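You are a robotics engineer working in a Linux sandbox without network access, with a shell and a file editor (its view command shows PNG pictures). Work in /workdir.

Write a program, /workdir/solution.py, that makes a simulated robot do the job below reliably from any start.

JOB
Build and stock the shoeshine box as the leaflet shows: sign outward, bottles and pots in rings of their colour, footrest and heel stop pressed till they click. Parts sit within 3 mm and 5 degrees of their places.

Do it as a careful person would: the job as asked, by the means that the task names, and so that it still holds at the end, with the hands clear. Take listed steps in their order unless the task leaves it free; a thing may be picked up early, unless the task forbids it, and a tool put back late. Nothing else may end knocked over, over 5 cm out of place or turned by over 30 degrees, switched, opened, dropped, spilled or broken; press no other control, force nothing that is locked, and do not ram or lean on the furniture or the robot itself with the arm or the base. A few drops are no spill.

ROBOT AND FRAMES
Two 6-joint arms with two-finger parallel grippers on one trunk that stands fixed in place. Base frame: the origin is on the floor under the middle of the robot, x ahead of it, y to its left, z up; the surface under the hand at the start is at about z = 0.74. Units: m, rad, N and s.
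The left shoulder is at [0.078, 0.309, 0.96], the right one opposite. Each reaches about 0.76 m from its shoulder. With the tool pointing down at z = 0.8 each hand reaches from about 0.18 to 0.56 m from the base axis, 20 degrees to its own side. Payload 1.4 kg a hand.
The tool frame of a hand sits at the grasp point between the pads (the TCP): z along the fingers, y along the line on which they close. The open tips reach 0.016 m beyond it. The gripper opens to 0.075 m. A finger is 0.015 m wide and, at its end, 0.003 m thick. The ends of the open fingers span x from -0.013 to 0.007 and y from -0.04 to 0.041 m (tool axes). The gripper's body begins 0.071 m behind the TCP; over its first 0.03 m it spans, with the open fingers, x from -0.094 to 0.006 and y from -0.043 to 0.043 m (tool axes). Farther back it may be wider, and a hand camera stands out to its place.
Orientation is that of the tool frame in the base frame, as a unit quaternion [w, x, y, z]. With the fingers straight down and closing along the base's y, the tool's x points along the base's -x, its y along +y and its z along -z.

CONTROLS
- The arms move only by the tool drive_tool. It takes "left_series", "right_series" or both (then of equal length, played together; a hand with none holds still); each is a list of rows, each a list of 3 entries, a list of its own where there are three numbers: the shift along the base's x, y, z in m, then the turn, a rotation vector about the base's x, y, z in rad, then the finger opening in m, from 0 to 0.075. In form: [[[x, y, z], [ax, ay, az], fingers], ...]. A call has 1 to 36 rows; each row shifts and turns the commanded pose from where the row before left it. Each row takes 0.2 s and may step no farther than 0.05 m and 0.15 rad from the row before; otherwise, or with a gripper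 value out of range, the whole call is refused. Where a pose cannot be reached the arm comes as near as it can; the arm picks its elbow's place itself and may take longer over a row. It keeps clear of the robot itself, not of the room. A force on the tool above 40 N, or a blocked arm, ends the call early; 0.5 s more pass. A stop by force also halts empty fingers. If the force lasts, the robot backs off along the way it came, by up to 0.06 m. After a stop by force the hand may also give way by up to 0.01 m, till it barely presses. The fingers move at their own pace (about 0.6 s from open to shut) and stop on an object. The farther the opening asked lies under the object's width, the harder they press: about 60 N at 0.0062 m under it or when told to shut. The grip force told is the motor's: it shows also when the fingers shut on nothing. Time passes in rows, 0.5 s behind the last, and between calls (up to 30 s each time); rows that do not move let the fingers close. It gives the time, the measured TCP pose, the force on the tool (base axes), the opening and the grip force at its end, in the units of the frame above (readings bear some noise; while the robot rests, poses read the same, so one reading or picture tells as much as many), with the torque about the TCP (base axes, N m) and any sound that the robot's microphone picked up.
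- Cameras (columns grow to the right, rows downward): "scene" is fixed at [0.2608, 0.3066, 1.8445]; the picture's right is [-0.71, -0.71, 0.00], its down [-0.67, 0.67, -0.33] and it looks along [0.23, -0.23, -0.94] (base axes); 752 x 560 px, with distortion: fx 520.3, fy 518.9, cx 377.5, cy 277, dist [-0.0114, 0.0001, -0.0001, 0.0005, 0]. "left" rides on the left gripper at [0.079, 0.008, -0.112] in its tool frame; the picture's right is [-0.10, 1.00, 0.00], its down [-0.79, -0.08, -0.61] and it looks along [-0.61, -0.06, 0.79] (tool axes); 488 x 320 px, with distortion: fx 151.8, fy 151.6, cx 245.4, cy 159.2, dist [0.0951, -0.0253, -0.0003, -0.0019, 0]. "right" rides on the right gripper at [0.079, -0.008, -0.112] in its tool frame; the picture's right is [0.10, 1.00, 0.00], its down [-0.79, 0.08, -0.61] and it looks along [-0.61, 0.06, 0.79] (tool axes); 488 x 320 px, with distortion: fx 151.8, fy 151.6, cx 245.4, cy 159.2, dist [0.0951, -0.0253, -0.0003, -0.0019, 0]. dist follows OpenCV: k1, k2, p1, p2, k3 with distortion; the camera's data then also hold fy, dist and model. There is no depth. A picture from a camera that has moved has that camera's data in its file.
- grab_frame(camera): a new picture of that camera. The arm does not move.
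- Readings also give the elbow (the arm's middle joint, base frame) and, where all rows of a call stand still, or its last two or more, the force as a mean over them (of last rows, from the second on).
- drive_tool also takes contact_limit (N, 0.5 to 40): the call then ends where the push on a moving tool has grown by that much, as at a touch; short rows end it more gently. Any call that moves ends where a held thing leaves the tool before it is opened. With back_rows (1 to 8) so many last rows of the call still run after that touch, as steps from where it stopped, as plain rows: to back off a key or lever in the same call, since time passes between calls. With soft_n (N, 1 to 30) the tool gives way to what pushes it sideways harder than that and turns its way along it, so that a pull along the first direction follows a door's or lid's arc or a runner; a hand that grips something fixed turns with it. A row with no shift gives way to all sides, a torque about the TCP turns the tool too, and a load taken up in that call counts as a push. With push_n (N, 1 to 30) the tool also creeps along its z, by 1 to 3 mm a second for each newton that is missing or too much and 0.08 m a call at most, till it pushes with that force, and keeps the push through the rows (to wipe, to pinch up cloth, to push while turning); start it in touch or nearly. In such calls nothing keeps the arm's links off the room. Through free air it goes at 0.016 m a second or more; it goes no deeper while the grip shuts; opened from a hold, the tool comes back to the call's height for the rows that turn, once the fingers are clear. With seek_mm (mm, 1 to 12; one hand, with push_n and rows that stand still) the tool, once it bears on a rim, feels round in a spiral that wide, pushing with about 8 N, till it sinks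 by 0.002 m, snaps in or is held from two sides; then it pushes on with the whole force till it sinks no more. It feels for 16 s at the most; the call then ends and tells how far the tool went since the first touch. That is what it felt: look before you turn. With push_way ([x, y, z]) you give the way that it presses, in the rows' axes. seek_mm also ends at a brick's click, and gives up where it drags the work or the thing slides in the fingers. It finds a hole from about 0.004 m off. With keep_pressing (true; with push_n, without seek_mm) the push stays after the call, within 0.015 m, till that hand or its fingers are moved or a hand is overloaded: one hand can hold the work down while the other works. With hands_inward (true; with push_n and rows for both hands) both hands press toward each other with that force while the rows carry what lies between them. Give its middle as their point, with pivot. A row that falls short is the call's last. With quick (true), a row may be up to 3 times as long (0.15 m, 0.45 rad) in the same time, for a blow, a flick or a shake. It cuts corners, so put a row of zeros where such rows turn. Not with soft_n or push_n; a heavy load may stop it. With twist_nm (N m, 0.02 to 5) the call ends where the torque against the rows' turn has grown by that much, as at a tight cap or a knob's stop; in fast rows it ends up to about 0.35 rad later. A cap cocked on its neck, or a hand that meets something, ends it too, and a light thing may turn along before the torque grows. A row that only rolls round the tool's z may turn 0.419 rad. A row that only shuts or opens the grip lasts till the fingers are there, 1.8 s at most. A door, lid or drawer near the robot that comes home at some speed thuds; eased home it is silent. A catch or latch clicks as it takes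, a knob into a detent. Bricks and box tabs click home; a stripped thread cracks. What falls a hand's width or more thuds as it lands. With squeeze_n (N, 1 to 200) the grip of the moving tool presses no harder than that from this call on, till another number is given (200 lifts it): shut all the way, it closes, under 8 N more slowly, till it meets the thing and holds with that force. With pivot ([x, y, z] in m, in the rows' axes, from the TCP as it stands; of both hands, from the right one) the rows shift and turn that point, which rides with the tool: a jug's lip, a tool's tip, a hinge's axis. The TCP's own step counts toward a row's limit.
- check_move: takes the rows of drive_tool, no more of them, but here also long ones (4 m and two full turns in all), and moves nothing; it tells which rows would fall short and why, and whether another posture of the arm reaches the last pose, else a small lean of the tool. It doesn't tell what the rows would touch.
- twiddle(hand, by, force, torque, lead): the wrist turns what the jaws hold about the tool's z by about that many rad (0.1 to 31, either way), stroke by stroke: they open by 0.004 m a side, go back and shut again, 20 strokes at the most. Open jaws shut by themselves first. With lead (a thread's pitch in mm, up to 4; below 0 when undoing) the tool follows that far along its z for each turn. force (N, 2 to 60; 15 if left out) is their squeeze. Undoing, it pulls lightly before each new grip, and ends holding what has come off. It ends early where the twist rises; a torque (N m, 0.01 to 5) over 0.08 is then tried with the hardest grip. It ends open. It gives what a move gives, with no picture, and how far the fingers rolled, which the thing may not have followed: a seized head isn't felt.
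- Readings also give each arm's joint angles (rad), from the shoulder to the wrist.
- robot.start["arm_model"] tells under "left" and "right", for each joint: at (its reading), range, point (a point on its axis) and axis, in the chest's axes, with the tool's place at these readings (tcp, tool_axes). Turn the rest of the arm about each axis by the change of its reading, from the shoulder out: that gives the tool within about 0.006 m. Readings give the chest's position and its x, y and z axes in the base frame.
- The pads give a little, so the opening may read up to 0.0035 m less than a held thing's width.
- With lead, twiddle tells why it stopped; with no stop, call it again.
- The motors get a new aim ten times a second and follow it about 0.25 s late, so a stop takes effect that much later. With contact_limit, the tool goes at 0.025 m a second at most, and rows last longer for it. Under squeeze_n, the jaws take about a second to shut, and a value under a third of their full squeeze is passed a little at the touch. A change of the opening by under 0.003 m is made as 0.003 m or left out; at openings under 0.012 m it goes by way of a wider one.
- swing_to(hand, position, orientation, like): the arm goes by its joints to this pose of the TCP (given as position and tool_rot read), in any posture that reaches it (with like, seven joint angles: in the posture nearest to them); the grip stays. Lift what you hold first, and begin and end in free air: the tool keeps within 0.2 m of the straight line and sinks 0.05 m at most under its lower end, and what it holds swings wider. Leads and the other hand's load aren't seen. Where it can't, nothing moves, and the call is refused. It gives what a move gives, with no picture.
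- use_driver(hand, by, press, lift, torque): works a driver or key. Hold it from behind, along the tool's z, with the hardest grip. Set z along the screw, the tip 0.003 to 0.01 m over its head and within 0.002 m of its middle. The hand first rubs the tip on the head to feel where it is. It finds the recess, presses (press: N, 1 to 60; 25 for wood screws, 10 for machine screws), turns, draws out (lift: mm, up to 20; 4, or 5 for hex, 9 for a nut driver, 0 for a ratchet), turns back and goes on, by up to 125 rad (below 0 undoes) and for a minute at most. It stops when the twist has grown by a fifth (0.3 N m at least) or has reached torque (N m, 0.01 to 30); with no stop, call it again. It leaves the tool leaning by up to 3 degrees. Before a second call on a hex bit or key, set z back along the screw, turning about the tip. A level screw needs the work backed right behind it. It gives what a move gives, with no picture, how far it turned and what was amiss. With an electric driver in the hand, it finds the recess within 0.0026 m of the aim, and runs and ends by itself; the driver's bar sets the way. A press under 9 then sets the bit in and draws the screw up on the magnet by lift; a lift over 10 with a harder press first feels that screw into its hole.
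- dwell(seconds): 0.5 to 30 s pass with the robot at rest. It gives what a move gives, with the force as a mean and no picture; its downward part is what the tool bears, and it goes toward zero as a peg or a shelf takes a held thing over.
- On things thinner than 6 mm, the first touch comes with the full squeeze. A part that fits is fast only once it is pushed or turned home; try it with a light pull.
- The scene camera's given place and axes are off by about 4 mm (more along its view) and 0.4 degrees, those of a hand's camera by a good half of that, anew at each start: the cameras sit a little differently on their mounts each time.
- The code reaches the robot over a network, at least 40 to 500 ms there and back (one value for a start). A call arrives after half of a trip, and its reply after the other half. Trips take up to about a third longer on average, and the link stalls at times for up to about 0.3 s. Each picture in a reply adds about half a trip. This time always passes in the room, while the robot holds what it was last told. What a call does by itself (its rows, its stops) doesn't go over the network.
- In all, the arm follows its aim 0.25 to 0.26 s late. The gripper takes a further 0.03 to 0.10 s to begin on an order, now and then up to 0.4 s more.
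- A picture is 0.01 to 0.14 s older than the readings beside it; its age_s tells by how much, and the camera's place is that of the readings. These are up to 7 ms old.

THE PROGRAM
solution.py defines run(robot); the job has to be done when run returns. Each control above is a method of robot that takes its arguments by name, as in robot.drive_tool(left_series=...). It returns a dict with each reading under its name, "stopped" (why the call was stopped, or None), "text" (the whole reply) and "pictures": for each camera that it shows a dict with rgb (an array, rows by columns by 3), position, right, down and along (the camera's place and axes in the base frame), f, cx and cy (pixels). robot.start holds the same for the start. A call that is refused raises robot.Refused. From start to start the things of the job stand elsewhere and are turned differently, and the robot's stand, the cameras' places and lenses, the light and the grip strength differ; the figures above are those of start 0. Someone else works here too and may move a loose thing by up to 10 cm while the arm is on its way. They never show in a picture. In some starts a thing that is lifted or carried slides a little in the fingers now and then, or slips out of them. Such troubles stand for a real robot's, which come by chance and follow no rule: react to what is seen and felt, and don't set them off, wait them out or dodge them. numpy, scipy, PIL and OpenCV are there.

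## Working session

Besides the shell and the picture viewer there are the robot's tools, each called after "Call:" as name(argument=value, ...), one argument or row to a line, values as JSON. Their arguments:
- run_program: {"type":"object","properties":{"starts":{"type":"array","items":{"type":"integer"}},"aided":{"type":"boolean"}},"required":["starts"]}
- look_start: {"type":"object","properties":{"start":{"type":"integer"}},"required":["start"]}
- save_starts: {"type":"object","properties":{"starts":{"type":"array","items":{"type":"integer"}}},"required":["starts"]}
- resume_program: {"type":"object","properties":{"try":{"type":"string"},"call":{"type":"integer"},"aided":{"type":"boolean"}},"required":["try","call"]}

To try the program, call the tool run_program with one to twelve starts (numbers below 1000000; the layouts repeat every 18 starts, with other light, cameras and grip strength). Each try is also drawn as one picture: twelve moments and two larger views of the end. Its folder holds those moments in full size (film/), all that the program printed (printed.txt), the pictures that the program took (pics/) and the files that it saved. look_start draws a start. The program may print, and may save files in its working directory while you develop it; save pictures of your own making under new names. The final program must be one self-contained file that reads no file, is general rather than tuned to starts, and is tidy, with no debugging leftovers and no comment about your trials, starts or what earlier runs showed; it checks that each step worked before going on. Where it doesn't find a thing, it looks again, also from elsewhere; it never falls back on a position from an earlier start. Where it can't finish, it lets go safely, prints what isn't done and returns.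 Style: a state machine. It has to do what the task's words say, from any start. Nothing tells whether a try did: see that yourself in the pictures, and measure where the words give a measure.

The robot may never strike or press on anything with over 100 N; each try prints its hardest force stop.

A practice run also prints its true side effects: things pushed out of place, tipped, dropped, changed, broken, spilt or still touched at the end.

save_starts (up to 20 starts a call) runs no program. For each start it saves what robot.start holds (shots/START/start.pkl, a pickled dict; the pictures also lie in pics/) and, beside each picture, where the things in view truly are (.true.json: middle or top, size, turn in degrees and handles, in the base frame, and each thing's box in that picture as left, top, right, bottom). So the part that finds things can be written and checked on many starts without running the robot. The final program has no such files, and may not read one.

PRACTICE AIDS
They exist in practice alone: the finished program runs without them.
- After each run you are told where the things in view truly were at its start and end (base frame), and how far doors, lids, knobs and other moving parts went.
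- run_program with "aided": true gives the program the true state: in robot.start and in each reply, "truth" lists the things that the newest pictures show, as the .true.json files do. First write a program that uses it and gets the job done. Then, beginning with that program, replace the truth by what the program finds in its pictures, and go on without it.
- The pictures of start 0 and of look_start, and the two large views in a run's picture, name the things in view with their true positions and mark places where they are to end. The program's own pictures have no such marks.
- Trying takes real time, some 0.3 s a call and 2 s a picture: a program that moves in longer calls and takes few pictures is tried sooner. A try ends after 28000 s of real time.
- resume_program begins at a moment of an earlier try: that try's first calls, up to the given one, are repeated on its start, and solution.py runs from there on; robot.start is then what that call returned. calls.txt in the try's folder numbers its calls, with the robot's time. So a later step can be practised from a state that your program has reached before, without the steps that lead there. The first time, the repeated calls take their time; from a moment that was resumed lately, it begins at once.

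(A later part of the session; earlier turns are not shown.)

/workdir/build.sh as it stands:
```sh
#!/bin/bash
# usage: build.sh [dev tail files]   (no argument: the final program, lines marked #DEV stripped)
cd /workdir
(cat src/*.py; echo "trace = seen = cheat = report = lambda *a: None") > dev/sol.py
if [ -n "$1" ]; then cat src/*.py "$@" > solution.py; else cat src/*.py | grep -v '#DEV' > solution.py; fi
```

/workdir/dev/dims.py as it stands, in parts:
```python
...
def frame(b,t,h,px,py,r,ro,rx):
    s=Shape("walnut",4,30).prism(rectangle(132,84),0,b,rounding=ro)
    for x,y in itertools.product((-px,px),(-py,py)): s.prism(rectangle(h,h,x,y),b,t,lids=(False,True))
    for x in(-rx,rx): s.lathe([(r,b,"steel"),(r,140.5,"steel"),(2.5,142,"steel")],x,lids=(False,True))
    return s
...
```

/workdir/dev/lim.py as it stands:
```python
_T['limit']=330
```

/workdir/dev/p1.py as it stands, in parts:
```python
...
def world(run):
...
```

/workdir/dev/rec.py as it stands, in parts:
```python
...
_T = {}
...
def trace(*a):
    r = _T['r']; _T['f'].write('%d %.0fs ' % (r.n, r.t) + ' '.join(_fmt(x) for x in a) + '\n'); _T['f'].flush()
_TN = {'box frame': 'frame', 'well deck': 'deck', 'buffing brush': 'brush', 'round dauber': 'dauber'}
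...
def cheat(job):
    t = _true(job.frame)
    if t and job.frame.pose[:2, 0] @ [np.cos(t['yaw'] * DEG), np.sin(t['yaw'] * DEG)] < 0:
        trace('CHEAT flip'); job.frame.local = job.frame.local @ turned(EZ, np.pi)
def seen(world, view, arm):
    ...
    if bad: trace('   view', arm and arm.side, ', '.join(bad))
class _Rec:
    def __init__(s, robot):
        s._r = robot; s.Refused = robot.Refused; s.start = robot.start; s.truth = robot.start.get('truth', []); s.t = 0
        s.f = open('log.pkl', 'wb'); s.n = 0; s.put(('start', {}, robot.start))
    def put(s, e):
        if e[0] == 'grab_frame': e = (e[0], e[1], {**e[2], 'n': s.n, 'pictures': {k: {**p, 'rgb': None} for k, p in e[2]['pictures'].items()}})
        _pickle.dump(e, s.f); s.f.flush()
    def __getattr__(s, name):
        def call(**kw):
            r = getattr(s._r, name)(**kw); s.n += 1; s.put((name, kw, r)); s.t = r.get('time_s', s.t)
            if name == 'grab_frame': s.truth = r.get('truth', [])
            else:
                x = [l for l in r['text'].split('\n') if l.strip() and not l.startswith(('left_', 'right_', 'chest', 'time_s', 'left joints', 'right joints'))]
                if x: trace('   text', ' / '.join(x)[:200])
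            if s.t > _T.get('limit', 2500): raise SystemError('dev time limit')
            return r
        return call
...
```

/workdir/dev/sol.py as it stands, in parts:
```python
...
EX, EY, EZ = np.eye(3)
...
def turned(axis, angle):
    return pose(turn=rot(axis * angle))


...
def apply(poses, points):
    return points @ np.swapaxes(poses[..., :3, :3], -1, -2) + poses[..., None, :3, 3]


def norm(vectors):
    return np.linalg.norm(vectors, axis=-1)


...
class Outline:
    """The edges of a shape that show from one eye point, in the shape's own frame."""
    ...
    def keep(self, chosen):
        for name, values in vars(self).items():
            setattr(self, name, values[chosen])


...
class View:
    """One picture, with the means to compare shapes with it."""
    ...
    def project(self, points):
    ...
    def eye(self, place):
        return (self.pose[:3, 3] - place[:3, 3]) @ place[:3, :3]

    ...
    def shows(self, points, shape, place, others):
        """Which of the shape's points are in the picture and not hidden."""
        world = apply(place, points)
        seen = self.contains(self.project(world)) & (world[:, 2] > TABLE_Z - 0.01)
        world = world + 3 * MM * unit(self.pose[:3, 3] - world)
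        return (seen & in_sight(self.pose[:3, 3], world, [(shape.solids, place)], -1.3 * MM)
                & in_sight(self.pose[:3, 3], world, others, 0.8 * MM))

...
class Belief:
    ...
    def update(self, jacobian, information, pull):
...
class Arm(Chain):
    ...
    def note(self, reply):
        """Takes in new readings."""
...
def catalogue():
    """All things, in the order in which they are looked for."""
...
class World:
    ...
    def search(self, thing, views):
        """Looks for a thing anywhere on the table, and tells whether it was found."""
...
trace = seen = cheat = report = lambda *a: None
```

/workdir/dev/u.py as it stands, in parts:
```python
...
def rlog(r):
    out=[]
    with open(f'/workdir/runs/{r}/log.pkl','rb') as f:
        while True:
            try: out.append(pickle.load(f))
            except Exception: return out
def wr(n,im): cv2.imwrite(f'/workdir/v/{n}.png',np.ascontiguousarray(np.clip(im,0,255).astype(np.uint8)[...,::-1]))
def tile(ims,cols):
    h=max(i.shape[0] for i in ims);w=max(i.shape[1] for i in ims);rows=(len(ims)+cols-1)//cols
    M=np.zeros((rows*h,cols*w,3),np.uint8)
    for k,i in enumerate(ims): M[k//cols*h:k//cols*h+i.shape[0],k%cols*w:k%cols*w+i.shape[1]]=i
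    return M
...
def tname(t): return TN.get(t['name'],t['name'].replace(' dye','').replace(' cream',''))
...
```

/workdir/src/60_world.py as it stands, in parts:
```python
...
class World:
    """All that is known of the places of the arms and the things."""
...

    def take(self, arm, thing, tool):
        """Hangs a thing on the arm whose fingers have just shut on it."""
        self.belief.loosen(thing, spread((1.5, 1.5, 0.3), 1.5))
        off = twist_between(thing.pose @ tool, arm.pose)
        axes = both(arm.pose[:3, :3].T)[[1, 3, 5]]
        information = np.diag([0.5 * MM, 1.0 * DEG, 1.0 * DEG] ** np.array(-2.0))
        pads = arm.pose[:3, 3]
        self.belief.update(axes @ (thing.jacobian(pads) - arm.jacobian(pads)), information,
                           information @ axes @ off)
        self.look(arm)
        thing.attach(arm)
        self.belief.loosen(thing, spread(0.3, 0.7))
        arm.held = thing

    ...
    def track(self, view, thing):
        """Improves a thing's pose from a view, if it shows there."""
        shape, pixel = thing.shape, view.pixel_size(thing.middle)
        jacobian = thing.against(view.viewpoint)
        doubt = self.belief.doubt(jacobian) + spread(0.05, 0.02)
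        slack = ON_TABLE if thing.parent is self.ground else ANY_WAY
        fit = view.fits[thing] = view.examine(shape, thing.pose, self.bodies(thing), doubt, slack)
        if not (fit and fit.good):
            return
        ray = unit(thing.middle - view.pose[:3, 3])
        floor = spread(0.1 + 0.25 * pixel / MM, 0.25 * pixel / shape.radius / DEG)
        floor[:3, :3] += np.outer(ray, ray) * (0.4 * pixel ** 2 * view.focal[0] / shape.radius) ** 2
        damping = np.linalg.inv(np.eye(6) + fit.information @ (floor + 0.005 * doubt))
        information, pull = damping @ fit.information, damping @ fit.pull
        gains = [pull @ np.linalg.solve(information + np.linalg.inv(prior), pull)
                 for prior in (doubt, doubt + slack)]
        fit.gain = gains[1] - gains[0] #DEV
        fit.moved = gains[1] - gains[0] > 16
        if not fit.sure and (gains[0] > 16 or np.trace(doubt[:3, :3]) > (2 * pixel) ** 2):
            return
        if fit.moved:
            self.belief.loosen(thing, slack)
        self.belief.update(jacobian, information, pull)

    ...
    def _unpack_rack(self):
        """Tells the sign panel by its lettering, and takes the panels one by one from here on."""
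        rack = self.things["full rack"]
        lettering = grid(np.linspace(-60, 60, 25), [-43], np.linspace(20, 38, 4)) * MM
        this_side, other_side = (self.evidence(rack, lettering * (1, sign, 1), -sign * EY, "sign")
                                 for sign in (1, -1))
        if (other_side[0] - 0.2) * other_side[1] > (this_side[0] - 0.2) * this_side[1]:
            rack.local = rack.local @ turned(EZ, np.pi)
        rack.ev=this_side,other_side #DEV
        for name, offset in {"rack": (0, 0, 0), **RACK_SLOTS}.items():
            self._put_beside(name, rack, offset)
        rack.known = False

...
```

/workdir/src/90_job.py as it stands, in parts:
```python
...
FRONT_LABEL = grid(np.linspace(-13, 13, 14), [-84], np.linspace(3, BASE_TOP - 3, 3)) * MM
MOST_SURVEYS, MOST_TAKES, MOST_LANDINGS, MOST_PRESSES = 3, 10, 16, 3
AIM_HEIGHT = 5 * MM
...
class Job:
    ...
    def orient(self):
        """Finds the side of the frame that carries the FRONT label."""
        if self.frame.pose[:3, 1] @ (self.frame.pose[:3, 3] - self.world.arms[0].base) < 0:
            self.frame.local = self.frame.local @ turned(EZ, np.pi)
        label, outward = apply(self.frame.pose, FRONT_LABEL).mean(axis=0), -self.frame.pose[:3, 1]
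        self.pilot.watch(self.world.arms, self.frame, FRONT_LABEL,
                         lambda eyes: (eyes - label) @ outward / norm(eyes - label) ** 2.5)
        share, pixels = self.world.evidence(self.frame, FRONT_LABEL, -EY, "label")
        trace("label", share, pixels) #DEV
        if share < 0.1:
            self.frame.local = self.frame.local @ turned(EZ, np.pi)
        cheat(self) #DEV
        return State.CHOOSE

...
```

View /workdir/runs/016_start0/film.png

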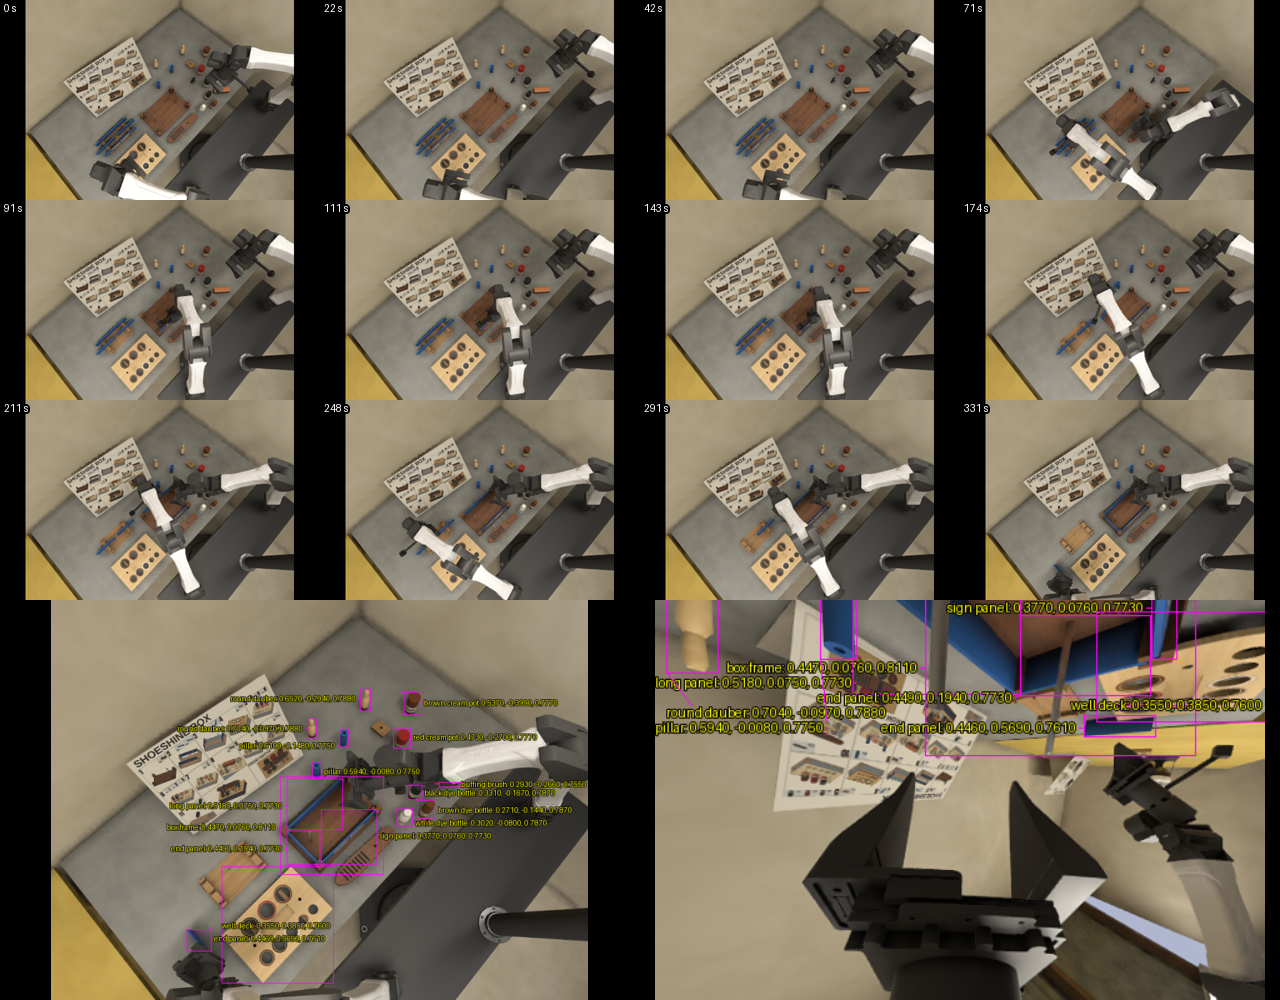

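```bash
cd /workdir && sed -i 's/^BASE_TOP, POST_TOP, DECK_TOP, ROD_TOP, ROD_X = .*/BASE_TOP, POST_TOP, DECK_TOP, ROD_TOP, ROD_X = 12, 54, 62, 142, 85/' src/20_shapes.py && ./build.sh dev/rec.py dev/lim.py && cat >> dev/u.py <<'E'
def load(run):
    """log with pictures loaded lazily"""
    L=rlog(run); 
    for e in L:
        if e[0]=='grab_frame' and 'n' in e[2]: e[2]['run']=run
    return L
def pic(rep,cam):
    p=rep['pictures'][cam]
    if p['rgb'] is None: p={**p,'rgb':cv2.imread(f"/workdir/runs/{rep['run']}/pics/{rep['n']:03d}_{cam}.png")[...,::-1]}
    return p
class VP:
    def __init__(s,P): s.local=P
def bview(S,L,n):
    """(view, belief, reply) of the picture of call n as logged"""
    kw,rep=[(e[1],e[2]) for e in L if e[0]=='grab_frame' and e[2]['n']==n][0]
    b=[e[2] for e in L if e[0]=='belief' and e[2]['n']==n][0]
    return S.View(pic(rep,kw['camera']),VP(b['cam']),n),b,rep
_CAT={}
def cat(S):
    if not _CAT: _CAT.update(S.catalogue())
    return _CAT
E
cat > dev/ov.py <<'E'
# usage: ov.py run k focus n1 n2 ...   (focus: thing name or '-' for whole picture; 'raw:' prefix for no overlay)
import sys; from u import *; import sol as S
run,k,focus=sys.argv[1],float(sys.argv[2]),sys.argv[3]; L=load(run); C=cat(S); ims=[]
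raw=focus.startswith('raw:'); focus=focus.replace('raw:','')
for n in map(int,sys.argv[4:]):
    v,b,rep=bview(S,L,n); box=None
    if focus!='-':
        px=v.project(S.apply(b['things'][focus],C[focus].shape.corners)); lo=np.clip(px.min(0)-22,0,v.size); hi=np.clip(px.max(0)+22,0,v.size); box=(*lo,*hi)
    im=cv2.resize(v.rgb.astype(np.uint8),None,fx=k,fy=k,interpolation=cv2.INTER_CUBIC)
    B=[(C[m].shape.solids,P) for m,P in b['things'].items()]
    for m,P in b['things'].items():
        if raw: break
        sh=C[m].shape; o=S.Outline(sh,v.eye(P)); o.keep(v.shows(o.point,sh,P,[x for x in B if x[1] is not P]))
        for u in v.project(S.apply(P,o.point)):
            x,y=np.rint((u+.5)*k-.5).astype(int)
            if 0<=y<im.shape[0] and 0<=x<im.shape[1]: im[y:y+1+(k>2.5),x:x+1+(k>2.5)]=(255,255,0) if m==focus else (0,255,0)
    if box is not None:
        x0,y0,x1,y1=(np.array(box)*k).astype(int); im=im[y0:y1,x0:x1]
    im=np.ascontiguousarray(im[::-1,::-1] if v.size[1]==320 else im); cv2.putText(im,str(n),(2,12),0,.45,(255,0,255),1); ims.append(im)
w=max(i.shape[1] for i in ims); M=tile(ims,max(1,min(len(ims),1500//w))); wr('ov',M); print(M.shape)
E
cd dev && export OMP_NUM_THREADS=1 OPENBLAS_NUM_THREADS=1 && python3 ov.py 016_start0 1.5 - 36 45 95 96
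```

```text
[ WARN:0@0.302] global loadsave.cpp:275 findDecoder imread_('/workdir/runs/016_start0/pics/036_left.png'): can't open/read file: check file path/integrity
Traceback (most recent call last):
  File "/workdir/dev/ov.py", line 6, in <module>
    v,b,rep=bview(S,L,n); box=None
            ~~~~~^^^^^^^
  File "/workdir/dev/u.py", line 93, in bview
    return S.View(pic(rep,kw['camera']),VP(b['cam']),n),b,rep
                  ~~~^^^^^^^^^^^^^^^^^^
  File "/workdir/dev/u.py", line 85, in pic
    if p['rgb'] is None: p={**p,'rgb':cv2.imread(f"/workdir/runs/{rep['run']}/pics/{rep['n']:03d}_{cam}.png")[...,::-1]}
                                      ~~~~~~~~~~~~~~~~~~~~~~~~~~~~~~~~~~~~~~~~~~~~~~~~~~~~~~~~~~~~~~~~~~~~~~~^^^^^^^^^^
TypeError: 'NoneType' object is not subscriptable
```

View /workdir/v/ov.png

```text
The path /workdir/v/ov.png does not exist. Please provide a valid path.
```

```bash
cd /workdir && ls runs/016_start0/ runs/016_start0/pics | tr '\n' ' '; head -30 runs/016_start0/calls.txt | cut -c1-80
```

```text
runs/016_start0/: calls.txt film film.png log.pkl pics printed.txt solution.py trace.txt  runs/016_start0/pics: 000_left.json 000_left.png 000_right.json 000_right.png 000_scene.json 000_scene.png 004_right.json 004_right.png 006_right.json 006_right.png 009_right.json 009_right.png 011_right.json 011_right.png 014_right.json 014_right.png 016_left.json 016_left.png 019_left.json 019_left.png 021_left.json 021_left.png 024_left.json 024_left.png 026_left.json 026_left.png 028_scene.json 028_scene.png 031_right.json 031_right.png 035_left.json 035_left.png 037_left.json 037_left.png 040_left.json 040_left.png 042_left.json 042_left.png 047_left.json 047_left.png 049_left.json 049_left.png 051_right.json 051_right.png 053_left.json 053_left.png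 054_right.json 054_right.png 057_left.json 057_left.png 058_right.json 058_right.png 060_left.json 060_left.png 061_right.json 061_right.png 064_left.json 064_left.png 065_right.json 065_right.png 068_left.json 068_left.png 069_right.json 069_right.png 071_left.json 071_left.png 072_right.json 072_right.png 075_left.json 075_left.png 076_right.json 076_right.png 078_left.json 078_left.png 079_right.json 079_right.png 082_left.json 082_left.png 083_right.json 083_right.png 085_left.json 085_left.png 089_left.json 089_left.png 093_left.json 093_left.png 095_left.json 095_left.png 097_left.json 097_left.png 100_left.json 100_left.png 102_left.json 102_left.png 106_left.json 106_left.png 108_right.json 108_right.png 111_left.json 111_left.png 112_right.json 112_right.png 114_left.json 114_left.png 115_right.json 115_right.png 117_left.json 117_left.png 118_right.json 118_right.png 121_left.json 121_left.png 122_right.json 122_right.png 124_left.json 124_left.png 125_right.json 125_right.png 127_left.json 127_left.png 128_right.json 128_right.png 131_left.json 131_left.png 132_right.json 132_right.png 134_left.json 134_left.png 135_right.json 135_right.png 137_left.json 137_left.png 138_right.json 138_right.png 140_left.json 140_left.png 142_right.json 142_right.png 144_left.json 144_left.png 145_right.json 145_right.png 147_left.json 147_left.png 148_right.json 148_right.png 152_left.json 152_left.png 155_left.json 155_left.png 159_left.json 159_left.png 161_left.json 161_left.png 163_left.json 163_left.png 166_left.json 166_left.png 168_left.json 168_left.png 170_left.json 170_left.png 172_left.json 172_left.png 174_left.json 174_left.png 177_left.json 177_left.png 179_left.json 179_left.png 182_left.json 182_left.png 185_left.json 185_left.png 189_left.json 189_left.png 191_left.json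 191_left.png 194_left.json 194_left.png 196_left.json 196_left.png 198_left.json 198_left.png 200_left.json 200_left.png 204_left.json 204_left.png 1 2.9 s drive_tool
2 6.2 s drive_tool
3 6.6 s grab_frame
4 10.1 s drive_tool
5 10.4 s grab_frame
6 14.3 s drive_tool
7 14.7 s grab_frame
8 17.6 s drive_tool
9 17.9 s grab_frame
10 21.6 s drive_tool
11 22.0 s grab_frame
12 25.1 s drive_tool
13 25.4 s grab_frame
14 28.9 s drive_tool
15 29.3 s grab_frame
16 33.0 s drive_tool
17 33.3 s grab_frame
18 36.5 s drive_tool
19 36.9 s grab_frame
20 41.2 s drive_tool
21 41.5 s grab_frame
22 42.1 s grab_frame
23 63.3 s drive_tool
24 63.7 s grab_frame
25 65.8 s drive_tool
26 70.8 s drive_tool
27 71.2 s grab_frame
28 74.7 s drive_tool
29 75.0 s grab_frame
30 77.5 s drive_tool
```

```bash
cd /workdir/dev && python3 - <<'E'
s=open('u.py').read()
s=s.replace("""    for e in L:
        if e[0]=='grab_frame' and 'n' in e[2]: e[2]['run']=run
""","""    import glob,os
    F=sorted(glob.glob(f'/workdir/runs/{run}/pics/*.png'),key=lambda f:int(os.path.basename(f).split('_')[0])); F=[f for f in F if '/000_' not in f]
    for e,f in zip([e for e in L if e[0]=='grab_frame'],F): e[2]['file']=f; assert e[1]['camera'] in os.path.basename(f)
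""").replace("""cv2.imread(f"/workdir/runs/{rep['run']}/pics/{rep['n']:03d}_{cam}.png")""","cv2.imread(rep['file'])")
open('u.py','w').write(s)
E
export OMP_NUM_THREADS=1 OPENBLAS_NUM_THREADS=1 && python3 ov.py 016_start0 1.5 - 36 45 95 96
```

```text
(960, 1464, 3)
```

View /workdir/v/ov.png

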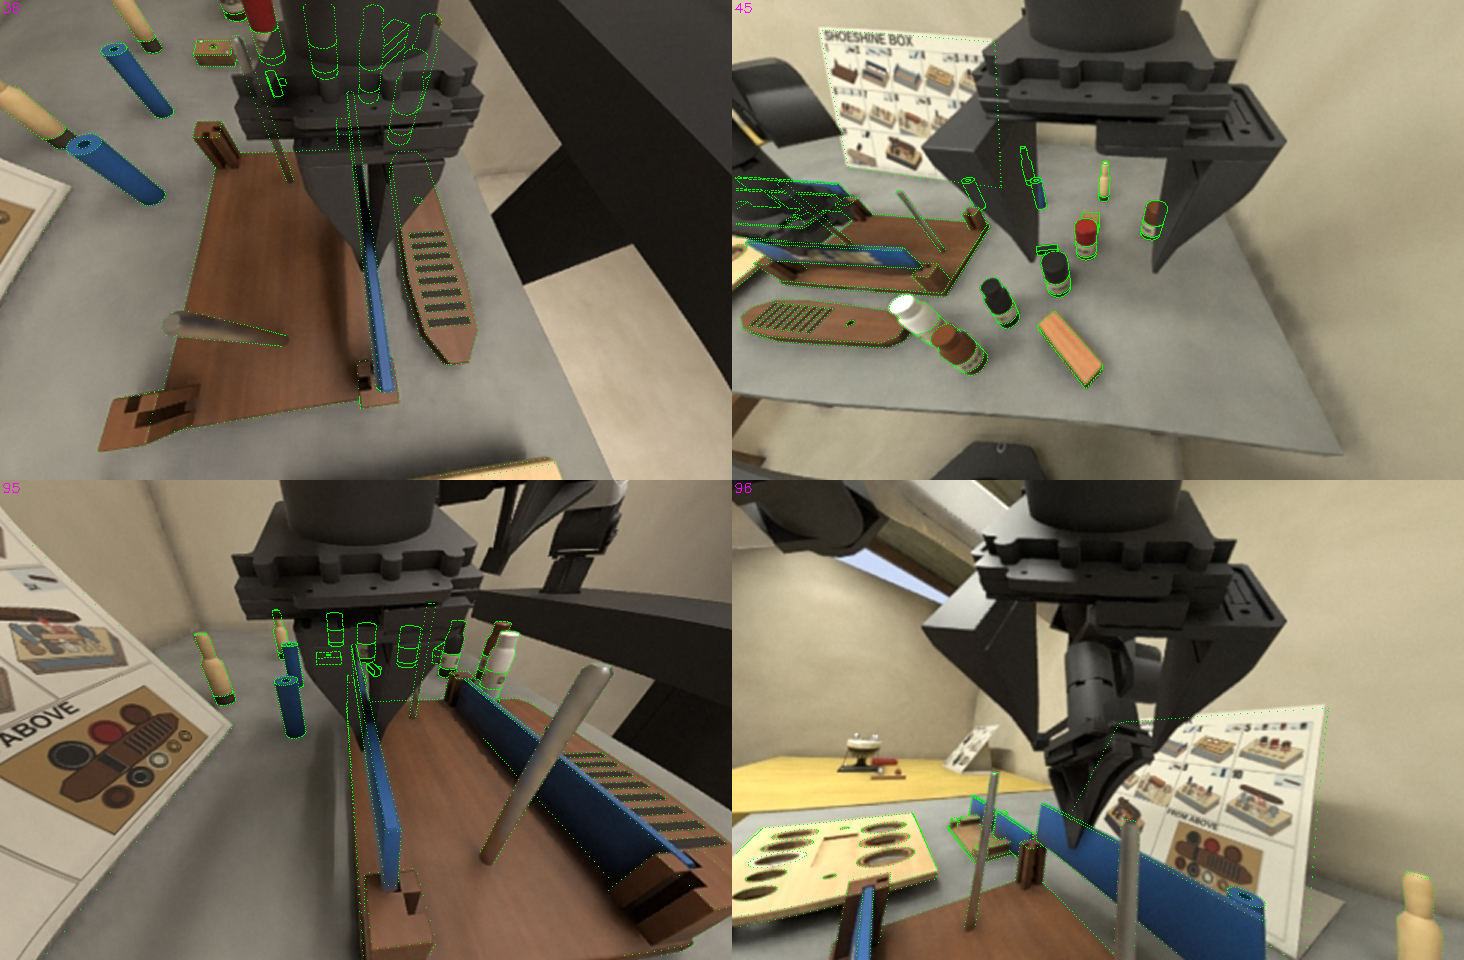

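```bash
cd /workdir && python3 - <<'E'
import re
s=open('src/60_world.py').read()
s=s.replace('''    def take(self, arm, thing, tool):''','''    def turn_round(self, thing):
        thing.local = thing.local @ turned(EZ, np.pi)

    def take(self, arm, thing, tool):''').replace("rack.local = rack.local @ turned(EZ, np.pi)","self.turn_round(rack)")
open('src/60_world.py','w').write(s)
s=open('src/90_job.py').read()
s=s.replace("self.frame.local = self.frame.local @ turned(EZ, np.pi)","self.world.turn_round(self.frame)")
open('src/90_job.py','w').write(s)
s=open('dev/rec.py').read()
s=s.replace("job.frame.local = job.frame.local @ turned(EZ, np.pi)","job.world.turn_round(job.frame)")
s=s.replace("class _Rec:",'''def _enc(a): return ('#arm', a.side) if isinstance(a, Arm) else ('#thing', a.name) if isinstance(a, Thing) else ('#ground', 0) if isinstance(a, Ground) else a
def _wrap(name):
    f = getattr(World, name)
    def g(self, *a, **kw):
        top = not _T.get('depth'); _T['depth'] = _T.get('depth', 0) + 1
        if top: _T['r'].put(('op', {}, dict(name=name, args=[_enc(x) for x in a], kw={k: _enc(x) for k, x in kw.items()})))
        try: return f(self, *a, **kw)
        finally: _T['depth'] -= 1
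    setattr(World, name, g)
for _n in 'forget look confirm find_again find_all take leave lose turn_round swap'.split():
    if hasattr(World, _n): _wrap(_n)
class _Rec:''')
s=s.replace("r = _T['r']; _T['f'].write(","r = _T['r']; r.put(('trace', {}, dict(n=r.n, a=a[:3]))) if a[0] == '==' else 0; _T['f'].write(")
open('dev/rec.py','w').write(s)
E
cat >> dev/u.py <<'E'
class Feed:
    def __init__(s,L): s.start=L[0][2]; s.g=iter([e for e in L if e[0]=='grab_frame']); s.n=0; s.truth=[]
    def grab_frame(s,camera):
        _,kw,rep=next(s.g); assert kw['camera']==camera; s.n=rep['n']; s.truth=rep.get('truth',[]); return {**rep,'pictures':{camera:pic(rep,camera)}}
def ops(S,L):
    """replays the world operations; yields (W, feed, state, thing, op name)"""
    r=Feed(L); W=S.World(r); st=(None,None); A={a.side:a for a in W.arms}
    dec=lambda a: {'#arm':lambda:A[a[1]],'#thing':lambda:W.things[a[1]],'#ground':lambda:W.ground}[a[0]]() if isinstance(a,tuple) and a and isinstance(a[0],str) and a[0][0]=='#' else a
    for n,kw,rep in L[1:]:
        if n=='drive_tool':
            for a in W.arms:
                if a.side+'_series' in kw: a.note(rep)
        elif n=='trace': st=rep['a'][1:]
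        elif n=='op':
            try: getattr(W,rep['name'])(*map(dec,rep['args']),**{k:dec(x) for k,x in rep['kw'].items()})
            except StopIteration: return
            yield W,r,st[0],st[1],rep['name']
def true_of(S,truth,th):
    c=[t for t in truth if th.name.startswith(tname(t))]; t=min(c,key=lambda t:S.norm(t['centre']-th.middle),default=None)
    return t if t and S.norm(t['centre']-th.middle)<0.03 else None
E
cd dev; python3 - <<'E'
from u import *
L=load('016_start0')
for e in L:
    if e[0]=='grab_frame' and e[2]['n']==96:
        for t in e[2]['truth'][:4]: print(t)
E
echo "_T['limit']=1500" > lim.py; cd ..; ./build.sh dev/rec.py dev/lim.py
```

```text
{'name': 'box frame', 'centre': [0.447, 0.076, 0.811], 'size': [0.264, 0.168, 0.142], 'yaw': -91.0, 'tilt': 0, 'foot_top_z': [0.74, 0.882]}
{'name': 'sign panel', 'centre': [0.377, 0.076, 0.773], 'size': [0.226, 0.006, 0.042], 'yaw': -91.0, 'tilt': 0, 'foot_top_z': [0.752, 0.794]}
{'name': 'long panel', 'centre': [0.52, 0.076, 0.818], 'size': [0.226, 0.006, 0.042], 'yaw': 89.0, 'tilt': 3, 'foot_top_z': [0.795, 0.841]}
{'name': 'end panel', 'centre': [0.545, 0.46, 0.765], 'size': [0.13, 0.006, 0.042], 'yaw': -90.0, 'tilt': 0, 'foot_top_z': [0.744, 0.786]}
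```

```bash
cd /workdir && sed -i 's/fit.moved = gains\[1\] - gains\[0\] > 16/fit.moved = gains[1] - gains[0] > 30/' src/60_world.py && sed -i 's/MOST_PRESSES = 3, 10, 16, 3/MOST_PRESSES = 3, 6, 10, 3/' src/90_job.py && ./build.sh dev/rec.py dev/lim.py
```

```text
(no output)
```

Call:
run_program(
  starts=[0,1,3,9],
  aided=true,
)

```text
start 0: the program ran to its end; ended at 450 s after 276 calls; force stops 0; side effects: none; picture: runs/017_start0/film.png
truly, at the start (base frame, m): box frame middle [0.447, 0.077, 0.811], turned -91.0 degrees; sign panel middle [0.505, 0.385, 0.765], turned -90.0 degrees; long panel middle [0.585, 0.385, 0.765], turned -90.0 degrees; end panel middle [0.545, 0.46, 0.765], turned -90.0 degrees; end panel middle [0.545, 0.31, 0.765], turned -90.0 degrees; brown dye bottle middle [0.271, -0.144, 0.787], turned 157.0 degrees; black dye bottle middle [0.331, -0.167, 0.787], turned -107.0 degrees; white dye bottle middle [0.302, -0.08, 0.787], turned -134.0 degrees; round dauber middle [0.652, -0.294, 0.788], turned -134.0 degrees; round dauber middle [0.704, -0.097, 0.788], turned -81.0 degrees; black cream pot middle [0.392, -0.232, 0.777], turned -29.0 degrees; red cream pot middle [0.473, -0.27, 0.777], turned 34.0 degrees; brown cream pot middle [0.537, -0.399, 0.777], turned 5.0 degrees; well deck middle [0.355, 0.385, 0.76], turned -90.0 degrees; buffing brush middle [0.293, -0.266, 0.755], turned -131.0 degrees; pillar middle [0.594, -0.008, 0.775], turned -72.0 degrees
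truly, at the end (base frame, m): box frame middle [0.447, 0.077, 0.811], turned -91.0 degrees; sign panel middle [0.377, 0.078, 0.773], turned -91.0 degrees; long panel middle [0.481, 0.077, 0.755], turned 90.0 degrees; end panel middle [0.545, 0.46, 0.765], turned -90.0 degrees; end panel middle [0.545, 0.31, 0.765], turned -90.0 degrees; brown dye bottle middle [0.271, -0.144, 0.787], turned 157.0 degrees; black dye bottle middle [0.331, -0.167, 0.787], turned -107.0 degrees; white dye bottle middle [0.302, -0.08, 0.787], turned -134.0 degrees; round dauber middle [0.652, -0.294, 0.788], turned -134.0 degrees; round dauber middle [0.704, -0.097, 0.788], turned -81.0 degrees; black cream pot middle [0.392, -0.232, 0.777], turned -29.0 degrees; red cream pot middle [0.473, -0.27, 0.777], turned 34.0 degrees; brown cream pot middle [0.537, -0.399, 0.777], turned 5.0 degrees; well deck middle [0.355, 0.385, 0.76], turned -90.0 degrees; buffing brush middle [0.293, -0.266, 0.755], turned -131.0 degrees; pillar middle [0.594, -0.008, 0.775], turned -72.0 degrees
Not done: long panel, end panel 1, end panel 2, deck, red pot, black pot, brown pot, brown bottle, black bottle, white bottle, dauber 1, dauber 2, brush, pillar 1, pillar 2, footrest, heel stop (the long panel would not go in).
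calls 276 real 549 cpu 60

start 1: the program ran to its end; ended at 518 s after 344 calls; force stops 0; side effects: none; picture: runs/017_start1/film.png
truly, at the start (base frame, m): box frame middle [0.393, 0.065, 0.811], turned -89.0 degrees; sign panel middle [0.455, 0.385, 0.765], turned -90.0 degrees; long panel middle [0.535, 0.385, 0.765], turned -90.0 degrees; end panel middle [0.495, 0.46, 0.765], turned -90.0 degrees; end panel middle [0.495, 0.31, 0.765], turned -90.0 degrees; brown dye bottle middle [0.282, -0.4, 0.787], turned -58.0 degrees; black dye bottle middle [0.36, -0.351, 0.787], turned 110.0 degrees; white dye bottle middle [0.285, -0.22, 0.787], turned 39.0 degrees; round dauber middle [0.553, -0.026, 0.788], turned 133.0 degrees; round dauber middle [0.512, -0.112, 0.788], turned 156.0 degrees; black cream pot middle [0.543, 0.086, 0.777], turned 22.0 degrees; red cream pot middle [0.49, -0.194, 0.777], turned 101.0 degrees; brown cream pot middle [0.406, -0.164, 0.777], turned -91.0 degrees; well deck middle [0.305, 0.385, 0.76], turned -90.0 degrees; buffing brush middle [0.517, -0.375, 0.755], turned 171.0 degrees; pillar middle [0.34, -0.293, 0.775], turned -98.0 degrees
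truly, at the end (base frame, m): box frame middle [0.393, 0.064, 0.811], turned -88.0 degrees; sign panel middle [0.323, 0.062, 0.773], turned -88.0 degrees; long panel middle [0.463, 0.067, 0.773], turned 91.0 degrees; end panel middle [0.39, 0.183, 0.773], turned -178.0 degrees; end panel middle [0.396, -0.054, 0.773], turned -178.0 degrees; brown dye bottle middle [0.282, -0.4, 0.787], turned -58.0 degrees; black dye bottle middle [0.36, -0.351, 0.787], turned 110.0 degrees; white dye bottle middle [0.285, -0.22, 0.787], turned 39.0 degrees; round dauber middle [0.553, -0.026, 0.788], turned 133.0 degrees; round dauber middle [0.571, -0.195, 0.753], turned 87.0 degrees; black cream pot middle [0.434, 0.129, 0.789], turned 20.0 degrees; red cream pot middle [0.437, 0.068, 0.789], turned 144.0 degrees; brown cream pot middle [0.484, -0.085, 0.76], turned -61.0 degrees; well deck middle [0.392, 0.065, 0.798], turned -88.0 degrees; buffing brush middle [0.517, -0.375, 0.755], turned 171.0 degrees; pillar middle [0.34, -0.293, 0.775], turned -98.0 degrees
Not done: brown pot, brown bottle, black bottle, white bottle, dauber 1, dauber 2, brush, pillar 1, pillar 2, footrest, heel stop (the brown pot is out of reach).
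calls 344 real 595 cpu 60

start 3: the program ran to its end; ended at 563 s after 425 calls; force stops 0; side effects: none; picture: runs/017_start3/film.png
truly, at the start (base frame, m): box frame middle [0.441, 0.057, 0.811], turned -88.0 degrees; sign panel middle [0.505, 0.385, 0.765], turned -90.0 degrees; long panel middle [0.585, 0.385, 0.765], turned -90.0 degrees; end panel middle [0.545, 0.46, 0.765], turned -90.0 degrees; end panel middle [0.545, 0.31, 0.765], turned -90.0 degrees; brown dye bottle middle [0.271, -0.213, 0.787], turned 166.0 degrees; black dye bottle middle [0.264, -0.316, 0.787], turned -80.0 degrees; white dye bottle middle [0.484, -0.263, 0.787], turned 19.0 degrees; round dauber middle [0.529, -0.124, 0.788], turned -137.0 degrees; round dauber middle [0.309, -0.141, 0.788], turned 25.0 degrees; black cream pot middle [0.332, -0.3, 0.777], turned -93.0 degrees; red cream pot middle [0.646, -0.197, 0.777], turned 150.0 degrees; brown cream pot middle [0.619, -0.039, 0.777], turned 103.0 degrees; well deck middle [0.355, 0.385, 0.76], turned -90.0 degrees; buffing brush middle [0.393, -0.234, 0.755], turned 83.0 degrees; pillar middle [0.785, -0.135, 0.775], turned 57.0 degrees
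truly, at the end (base frame, m): box frame middle [0.44, 0.058, 0.811], turned -89.0 degrees; sign panel middle [0.37, 0.056, 0.794], turned -89.0 degrees; long panel middle [0.509, 0.06, 0.773], turned 91.0 degrees; end panel middle [0.438, 0.176, 0.773], turned 1.0 degrees; end panel middle [0.445, -0.047, 0.809], turned -178.0 degrees; brown dye bottle middle [0.271, -0.213, 0.787], turned 166.0 degrees; black dye bottle middle [0.264, -0.316, 0.787], turned -80.0 degrees; white dye bottle middle [0.484, -0.263, 0.787], turned 19.0 degrees; round dauber middle [0.529, -0.124, 0.788], turned -137.0 degrees; round dauber middle [0.309, -0.141, 0.788], turned 25.0 degrees; black cream pot middle [0.332, -0.3, 0.777], turned -93.0 degrees; red cream pot middle [0.646, -0.197, 0.777], turned 150.0 degrees; brown cream pot middle [0.619, -0.039, 0.777], turned 103.0 degrees; well deck middle [0.355, 0.385, 0.76], turned -90.0 degrees; buffing brush middle [0.393, -0.234, 0.755], turned 83.0 degrees; pillar middle [0.785, -0.135, 0.775], turned 57.0 degrees
Not done: end panel 2, deck, red pot, black pot, brown pot, brown bottle, black bottle, white bottle, dauber 1, dauber 2, brush, pillar 1, pillar 2, footrest, heel stop (the end panel 2 would not go in).
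calls 425 real 697 cpu 101

start 9: the program ran to its end; ended at 942 s after 566 calls; force stops 0; side effects: none; picture: runs/017_start9/film.png
truly, at the start (base frame, m): box frame middle [0.454, 0.083, 0.811], turned 83.0 degrees; sign panel middle [0.455, 0.385, 0.765], turned -90.0 degrees; long panel middle [0.535, 0.385, 0.765], turned -90.0 degrees; end panel middle [0.495, 0.46, 0.765], turned -90.0 degrees; end panel middle [0.495, 0.31, 0.765], turned -90.0 degrees; brown dye bottle middle [0.323, -0.22, 0.787], turned 14.0 degrees; black dye bottle middle [0.258, -0.157, 0.787], turned 37.0 degrees; white dye bottle middle [0.3, -0.084, 0.787], turned 146.0 degrees; round dauber middle [0.228, -0.061, 0.788], turned -116.0 degrees; round dauber middle [0.502, -0.311, 0.788], turned 59.0 degrees; black cream pot middle [0.384, -0.28, 0.777], turned -113.0 degrees; red cream pot middle [0.469, -0.115, 0.777], turned 27.0 degrees; brown cream pot middle [0.676, -0.339, 0.777], turned 32.0 degrees; well deck middle [0.305, 0.385, 0.76], turned -90.0 degrees; buffing brush middle [0.306, -0.398, 0.755], turned -42.0 degrees; pillar middle [0.626, -0.214, 0.775], turned -80.0 degrees
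truly, at the end (base frame, m): box frame middle [0.454, 0.084, 0.811], turned 83.0 degrees; long panel middle [0.385, 0.093, 0.773], turned 83.0 degrees; end panel middle [0.438, -0.033, 0.773], turned 173.0 degrees; brown dye bottle middle [0.49, -0.004, 0.799], turned 21.0 degrees; black dye bottle middle [0.496, 0.042, 0.799], turned 94.0 degrees; white dye bottle middle [0.501, 0.087, 0.799], turned 141.0 degrees; round dauber middle [0.507, 0.132, 0.801], turned -79.0 degrees; round dauber middle [0.512, 0.17, 0.8], turned 124.0 degrees; black cream pot middle [0.402, 0.027, 0.789], turned -24.0 degrees; red cream pot middle [0.41, 0.089, 0.789], turned 49.0 degrees; brown cream pot middle [0.419, 0.151, 0.789], turned 75.0 degrees; well deck middle [0.455, 0.084, 0.798], turned 83.0 degrees; buffing brush middle [0.454, 0.085, 0.812], turned 83.0 degrees; pillar middle [0.465, 0.168, 0.837], turned -42.0 degrees; pillar middle [0.443, 0.0, 0.837], turned -98.0 degrees; footrest middle [0.454, 0.085, 0.881], turned 83.0 degrees
Not done: heel stop (the heel stop is out of reach).
calls 566 real 963 cpu 79
```

```bash
cd /workdir && cat > dev/sm.py <<'E'
# compact summary of traces
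import sys,re
for run in sys.argv[1:]:
    print('##',run); cur=None; out=[]
    for l in open(f'/workdir/runs/{run}/trace.txt'):
        n,t,rest=l.rstrip('\n').split(' ',2); w=rest.split()
        if w[0]=='==':
            if w[1]=='PLAN' and ' '.join(w[2:])!=cur: cur=' '.join(w[2:]); out.append(f'\n{n} {t} {cur}:')
            if w[1] in('FIND','RECOVER','SURVEY','PRESS','REVIEW','FINISH','REGRIP','SHIFT','MEND'): out.append(f'{w[1]}@{n}')
        elif w[0]=='hop': out.append(f'{w[1][0].upper()}{"" if w[2]=="True" else "relay"}({float(w[3]):.0f},{float(w[-1]):.0f}d)')
        elif w[0]=='align': out.append('a') if not re.fullmatch('a+',out[-1]) else out.__setitem__(-1,out[-1]+'a')
        elif w[0]=='entered': out.append(f'e{float(w[1]):.0f}')
        elif w[0]=='seated': out.append(f's{float(w[1]):.0f}')
        elif w[0]=='watch': out.append('W')
        elif w[0]=='check': out.append('c'+re.search(r'\[.*?\]',rest)[0])
        elif w[0] in('mishap','text','press','CHEAT','label','survey','note'): out.append(f'<{n} {rest.strip()[:70]}>')
    print(' '.join(out))
E
python3 dev/sm.py 017_start{0,1,3,9}
```

```text
## 017_start0
SURVEY@0 <22 survey [] 0.99> W <24 label 0.24 58.26> 
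24 66s sign panel: L(1,-10d) aaaa e11 s5 c[-0.09 -1.47 0.09] 
54 122s long panel: L(3,20d) W aaaaa e-1 aa e-1 aaa e-1 aaaa e1 aaaaa e0 aaaaa e-1 aaaaa e-0 aaaaa e1 aaaaa e-2 aaaaa e1 aaaaa e-1 FINISH@273 <275 text heard: thud>
## 017_start1
SURVEY@0 <22 survey [] 0.98> W <24 label 0.56 72.48> 
24 60s sign panel: L(1,-10d) aaaaa e12 s1 c[0.19 0.18 0.29] 
59 108s long panel: L(1,-0d) W aaaaa e0 aaaaa e0 aaaa e2 aaa e2 aaa e2 aaaaa e8 s0 c[0.30 -0.84 -0.04] 
176 234s end panel 1: L(2,-10d) aaa e6 s5 c[0.98 0.37 -0.89] 
200 274s end panel 2: L(8,50d) aaaa e2 W aaa e7 s1 c[-0.36 0.94 -0.01] 
237 327s deck: L(1,10d) W aaa e9 s0 c[0.11 1.46 0.18] 
265 373s red pot: R(0,20d) aaaaa e8 s3 c[1.7 0.1 -1.1] 
295 424s black pot: L(1,20d) aaaaa e10 s0 c[0.83 -0.57 -0.09] 
328 492s brown pot: R(0,20d) <341 text stopped in row 7 (right hand): the held thing left the tool; the > <341 mishap stopped in row 7 (right hand): the held thing left the tool; th> RECOVER@341 FIND@341 FINISH@343
## 017_start3
SURVEY@0 <22 survey [] 0.97> W <24 label 0.54 127.98> 
24 58s sign panel: L(1,-10d) aaaaa e0 aaaa e3 s13 c[0.4 -1.1 -6.6] 
73 121s long panel: L(2,10d) W aaaaa e2 aaa e1 aaaaa e8 s2 c[-0.07 0.35 0.84] FIND@148 
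149 218s end panel 1: L(2,-10d) aaaaa e1 W aaaaa e10 s-1 c[-0.74 -0.45 0.72] 
197 285s end panel 2: L(8,50d) aaaaa e0 W aa e-0 aaaaa e7 <251 text stops so far: 1 / stopped in row 10 (left hand): the arm was bloc> <251 mishap stopped in row 10 (left hand): the arm was blocked (hand on som> RECOVER@251 <252 text stops so far: 1> <253 text stops so far: 1> a <256 text stops so far: 1> a <259 text stops so far: 1> a <262 text stops so far: 1> a <265 text stops so far: 1> a <268 text stops so far: 1> <271 text stops so far: 1> e2 <274 text stops so far: 1> a <277 text stops so far: 1> a <280 text stops so far: 1> a <283 text stops so far: 1> a <286 text stops so far: 1> e-0 <289 text stops so far: 1> a <292 text stops so far: 1> e-1 <295 text stops so far: 1> a <298 text stops so far: 1> a <301 text stops so far: 1> a <304 text stops so far: 1> a <307 text stops so far: 1> a <310 text stops so far: 1> <313 text stops so far: 1> e0 <316 text stops so far: 1> a <319 text stops so far: 1> a <322 text stops so far: 1> e-0 <325 text stops so far: 1> a <328 text stops so far: 1> a <331 text stops so far: 1> a <334 text stops so far: 1> a <337 text stops so far: 1> a <340 text stops so far: 1> <343 text stops so far: 1> e-1 <346 text stops so far: 1> a <349 text stops so far: 1> a <352 text stops so far: 1> a <355 text stops so far: 1> e-0 <358 text stops so far: 1> a <361 text stops so far: 1> a <364 text stops so far: 1> a <367 text stops so far: 1> a <370 text stops so far: 1> a <373 text stops so far: 1> <376 text stops so far: 1> e-2 <379 text stops so far: 1> a <382 text stops so far: 1> a <385 text stops so far: 1> a <388 text stops so far: 1> e-0 <391 text stops so far: 1> a <394 text stops so far: 1> a <397 text stops so far: 1> a <400 text stops so far: 1> a <403 text stops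 so far: 1> a <406 text stops so far: 1> e-0 <409 text stops so far: 1> a <412 text stops so far: 1> a <415 text stops so far: 1> a <418 text stops so far: 1> a <421 text stops so far: 1> e-1 FINISH@423 <424 text stops so far: 1> <425 text stops so far: 1>
## 017_start9
SURVEY@0 <22 survey [] 1.00> W <24 label 0.01 149.13> 
24 57s sign panel: L(1,20d) W aaa e5 s-0 c[-1.26 -1.14 0.27] 
50 96s long panel: L(1,-0d) W aaa e10 s-1 c[-0.55 -0.36 1.04] 
84 159s end panel 1: Lrelay(13,-0d) s5 L(2,50d) aaaaa e8 s0 c[-0.74 0.39 0.14] 
130 232s end panel 2: L(3,-0d) aaaaa e8 s1 c[0.76 -0.88 -0.03] 
154 268s deck: L(1,20d) W aaaa e9 s-0 c[0.11 0.77 0.11] 
185 314s red pot: R(0,20d) aaaaa e12 s0 c[0.38 -0.55 -0.30] 
214 362s black pot: R(1,10d) aaaaa e-1 aaaaa e5 s1 c[-0.4 2.9 -0.6] 
255 418s brown pot: R(1,40d) aaaaa e0 W aaaa e15 s1 c[-2.0 -0.7 0.1] 
301 499s brown bottle: R(0,20d) aaaaa e9 s1 c[-1.50 0.08 -0.27] 
329 544s black bottle: L(1,20d) aaaaa e7 s-1 c[-3.9 -0.5 1.0] 
361 600s white bottle: L(1,20d) aaaaa e8 s1 c[0.6 2.0 0.7] 
389 640s dauber 1: L(0,20d) aaaaa e9 s-1 c[-5.3 2.0 1.2] 
419 689s dauber 2: R(3,50d) aaaaa e9 s35 c[-7.1 -13.6 -29.9] 
449 735s brush: R(3,30d) aaaaa e4 s0 c[-1.1 -1.7 1.0] 
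480 781s pillar 1: R(1,20d) aaaaa e11 s-0 c[0.45 -0.07 -0.21] 
506 833s pillar 2: R(2,50d) aaaaa e11 s1 c[-1.9 -0.5 -0.2] 
537 874s footrest: L(1,-0d) W aa e8 <557 press 14 False 2.10> <558 press 22 False 2.07> <559 text heard: snap> <559 press 30 False 0.92> <560 press 34 False 1.04> s1 c[-0.25 0.10 -0.48] 
564 931s heel stop: FINISH@564
```

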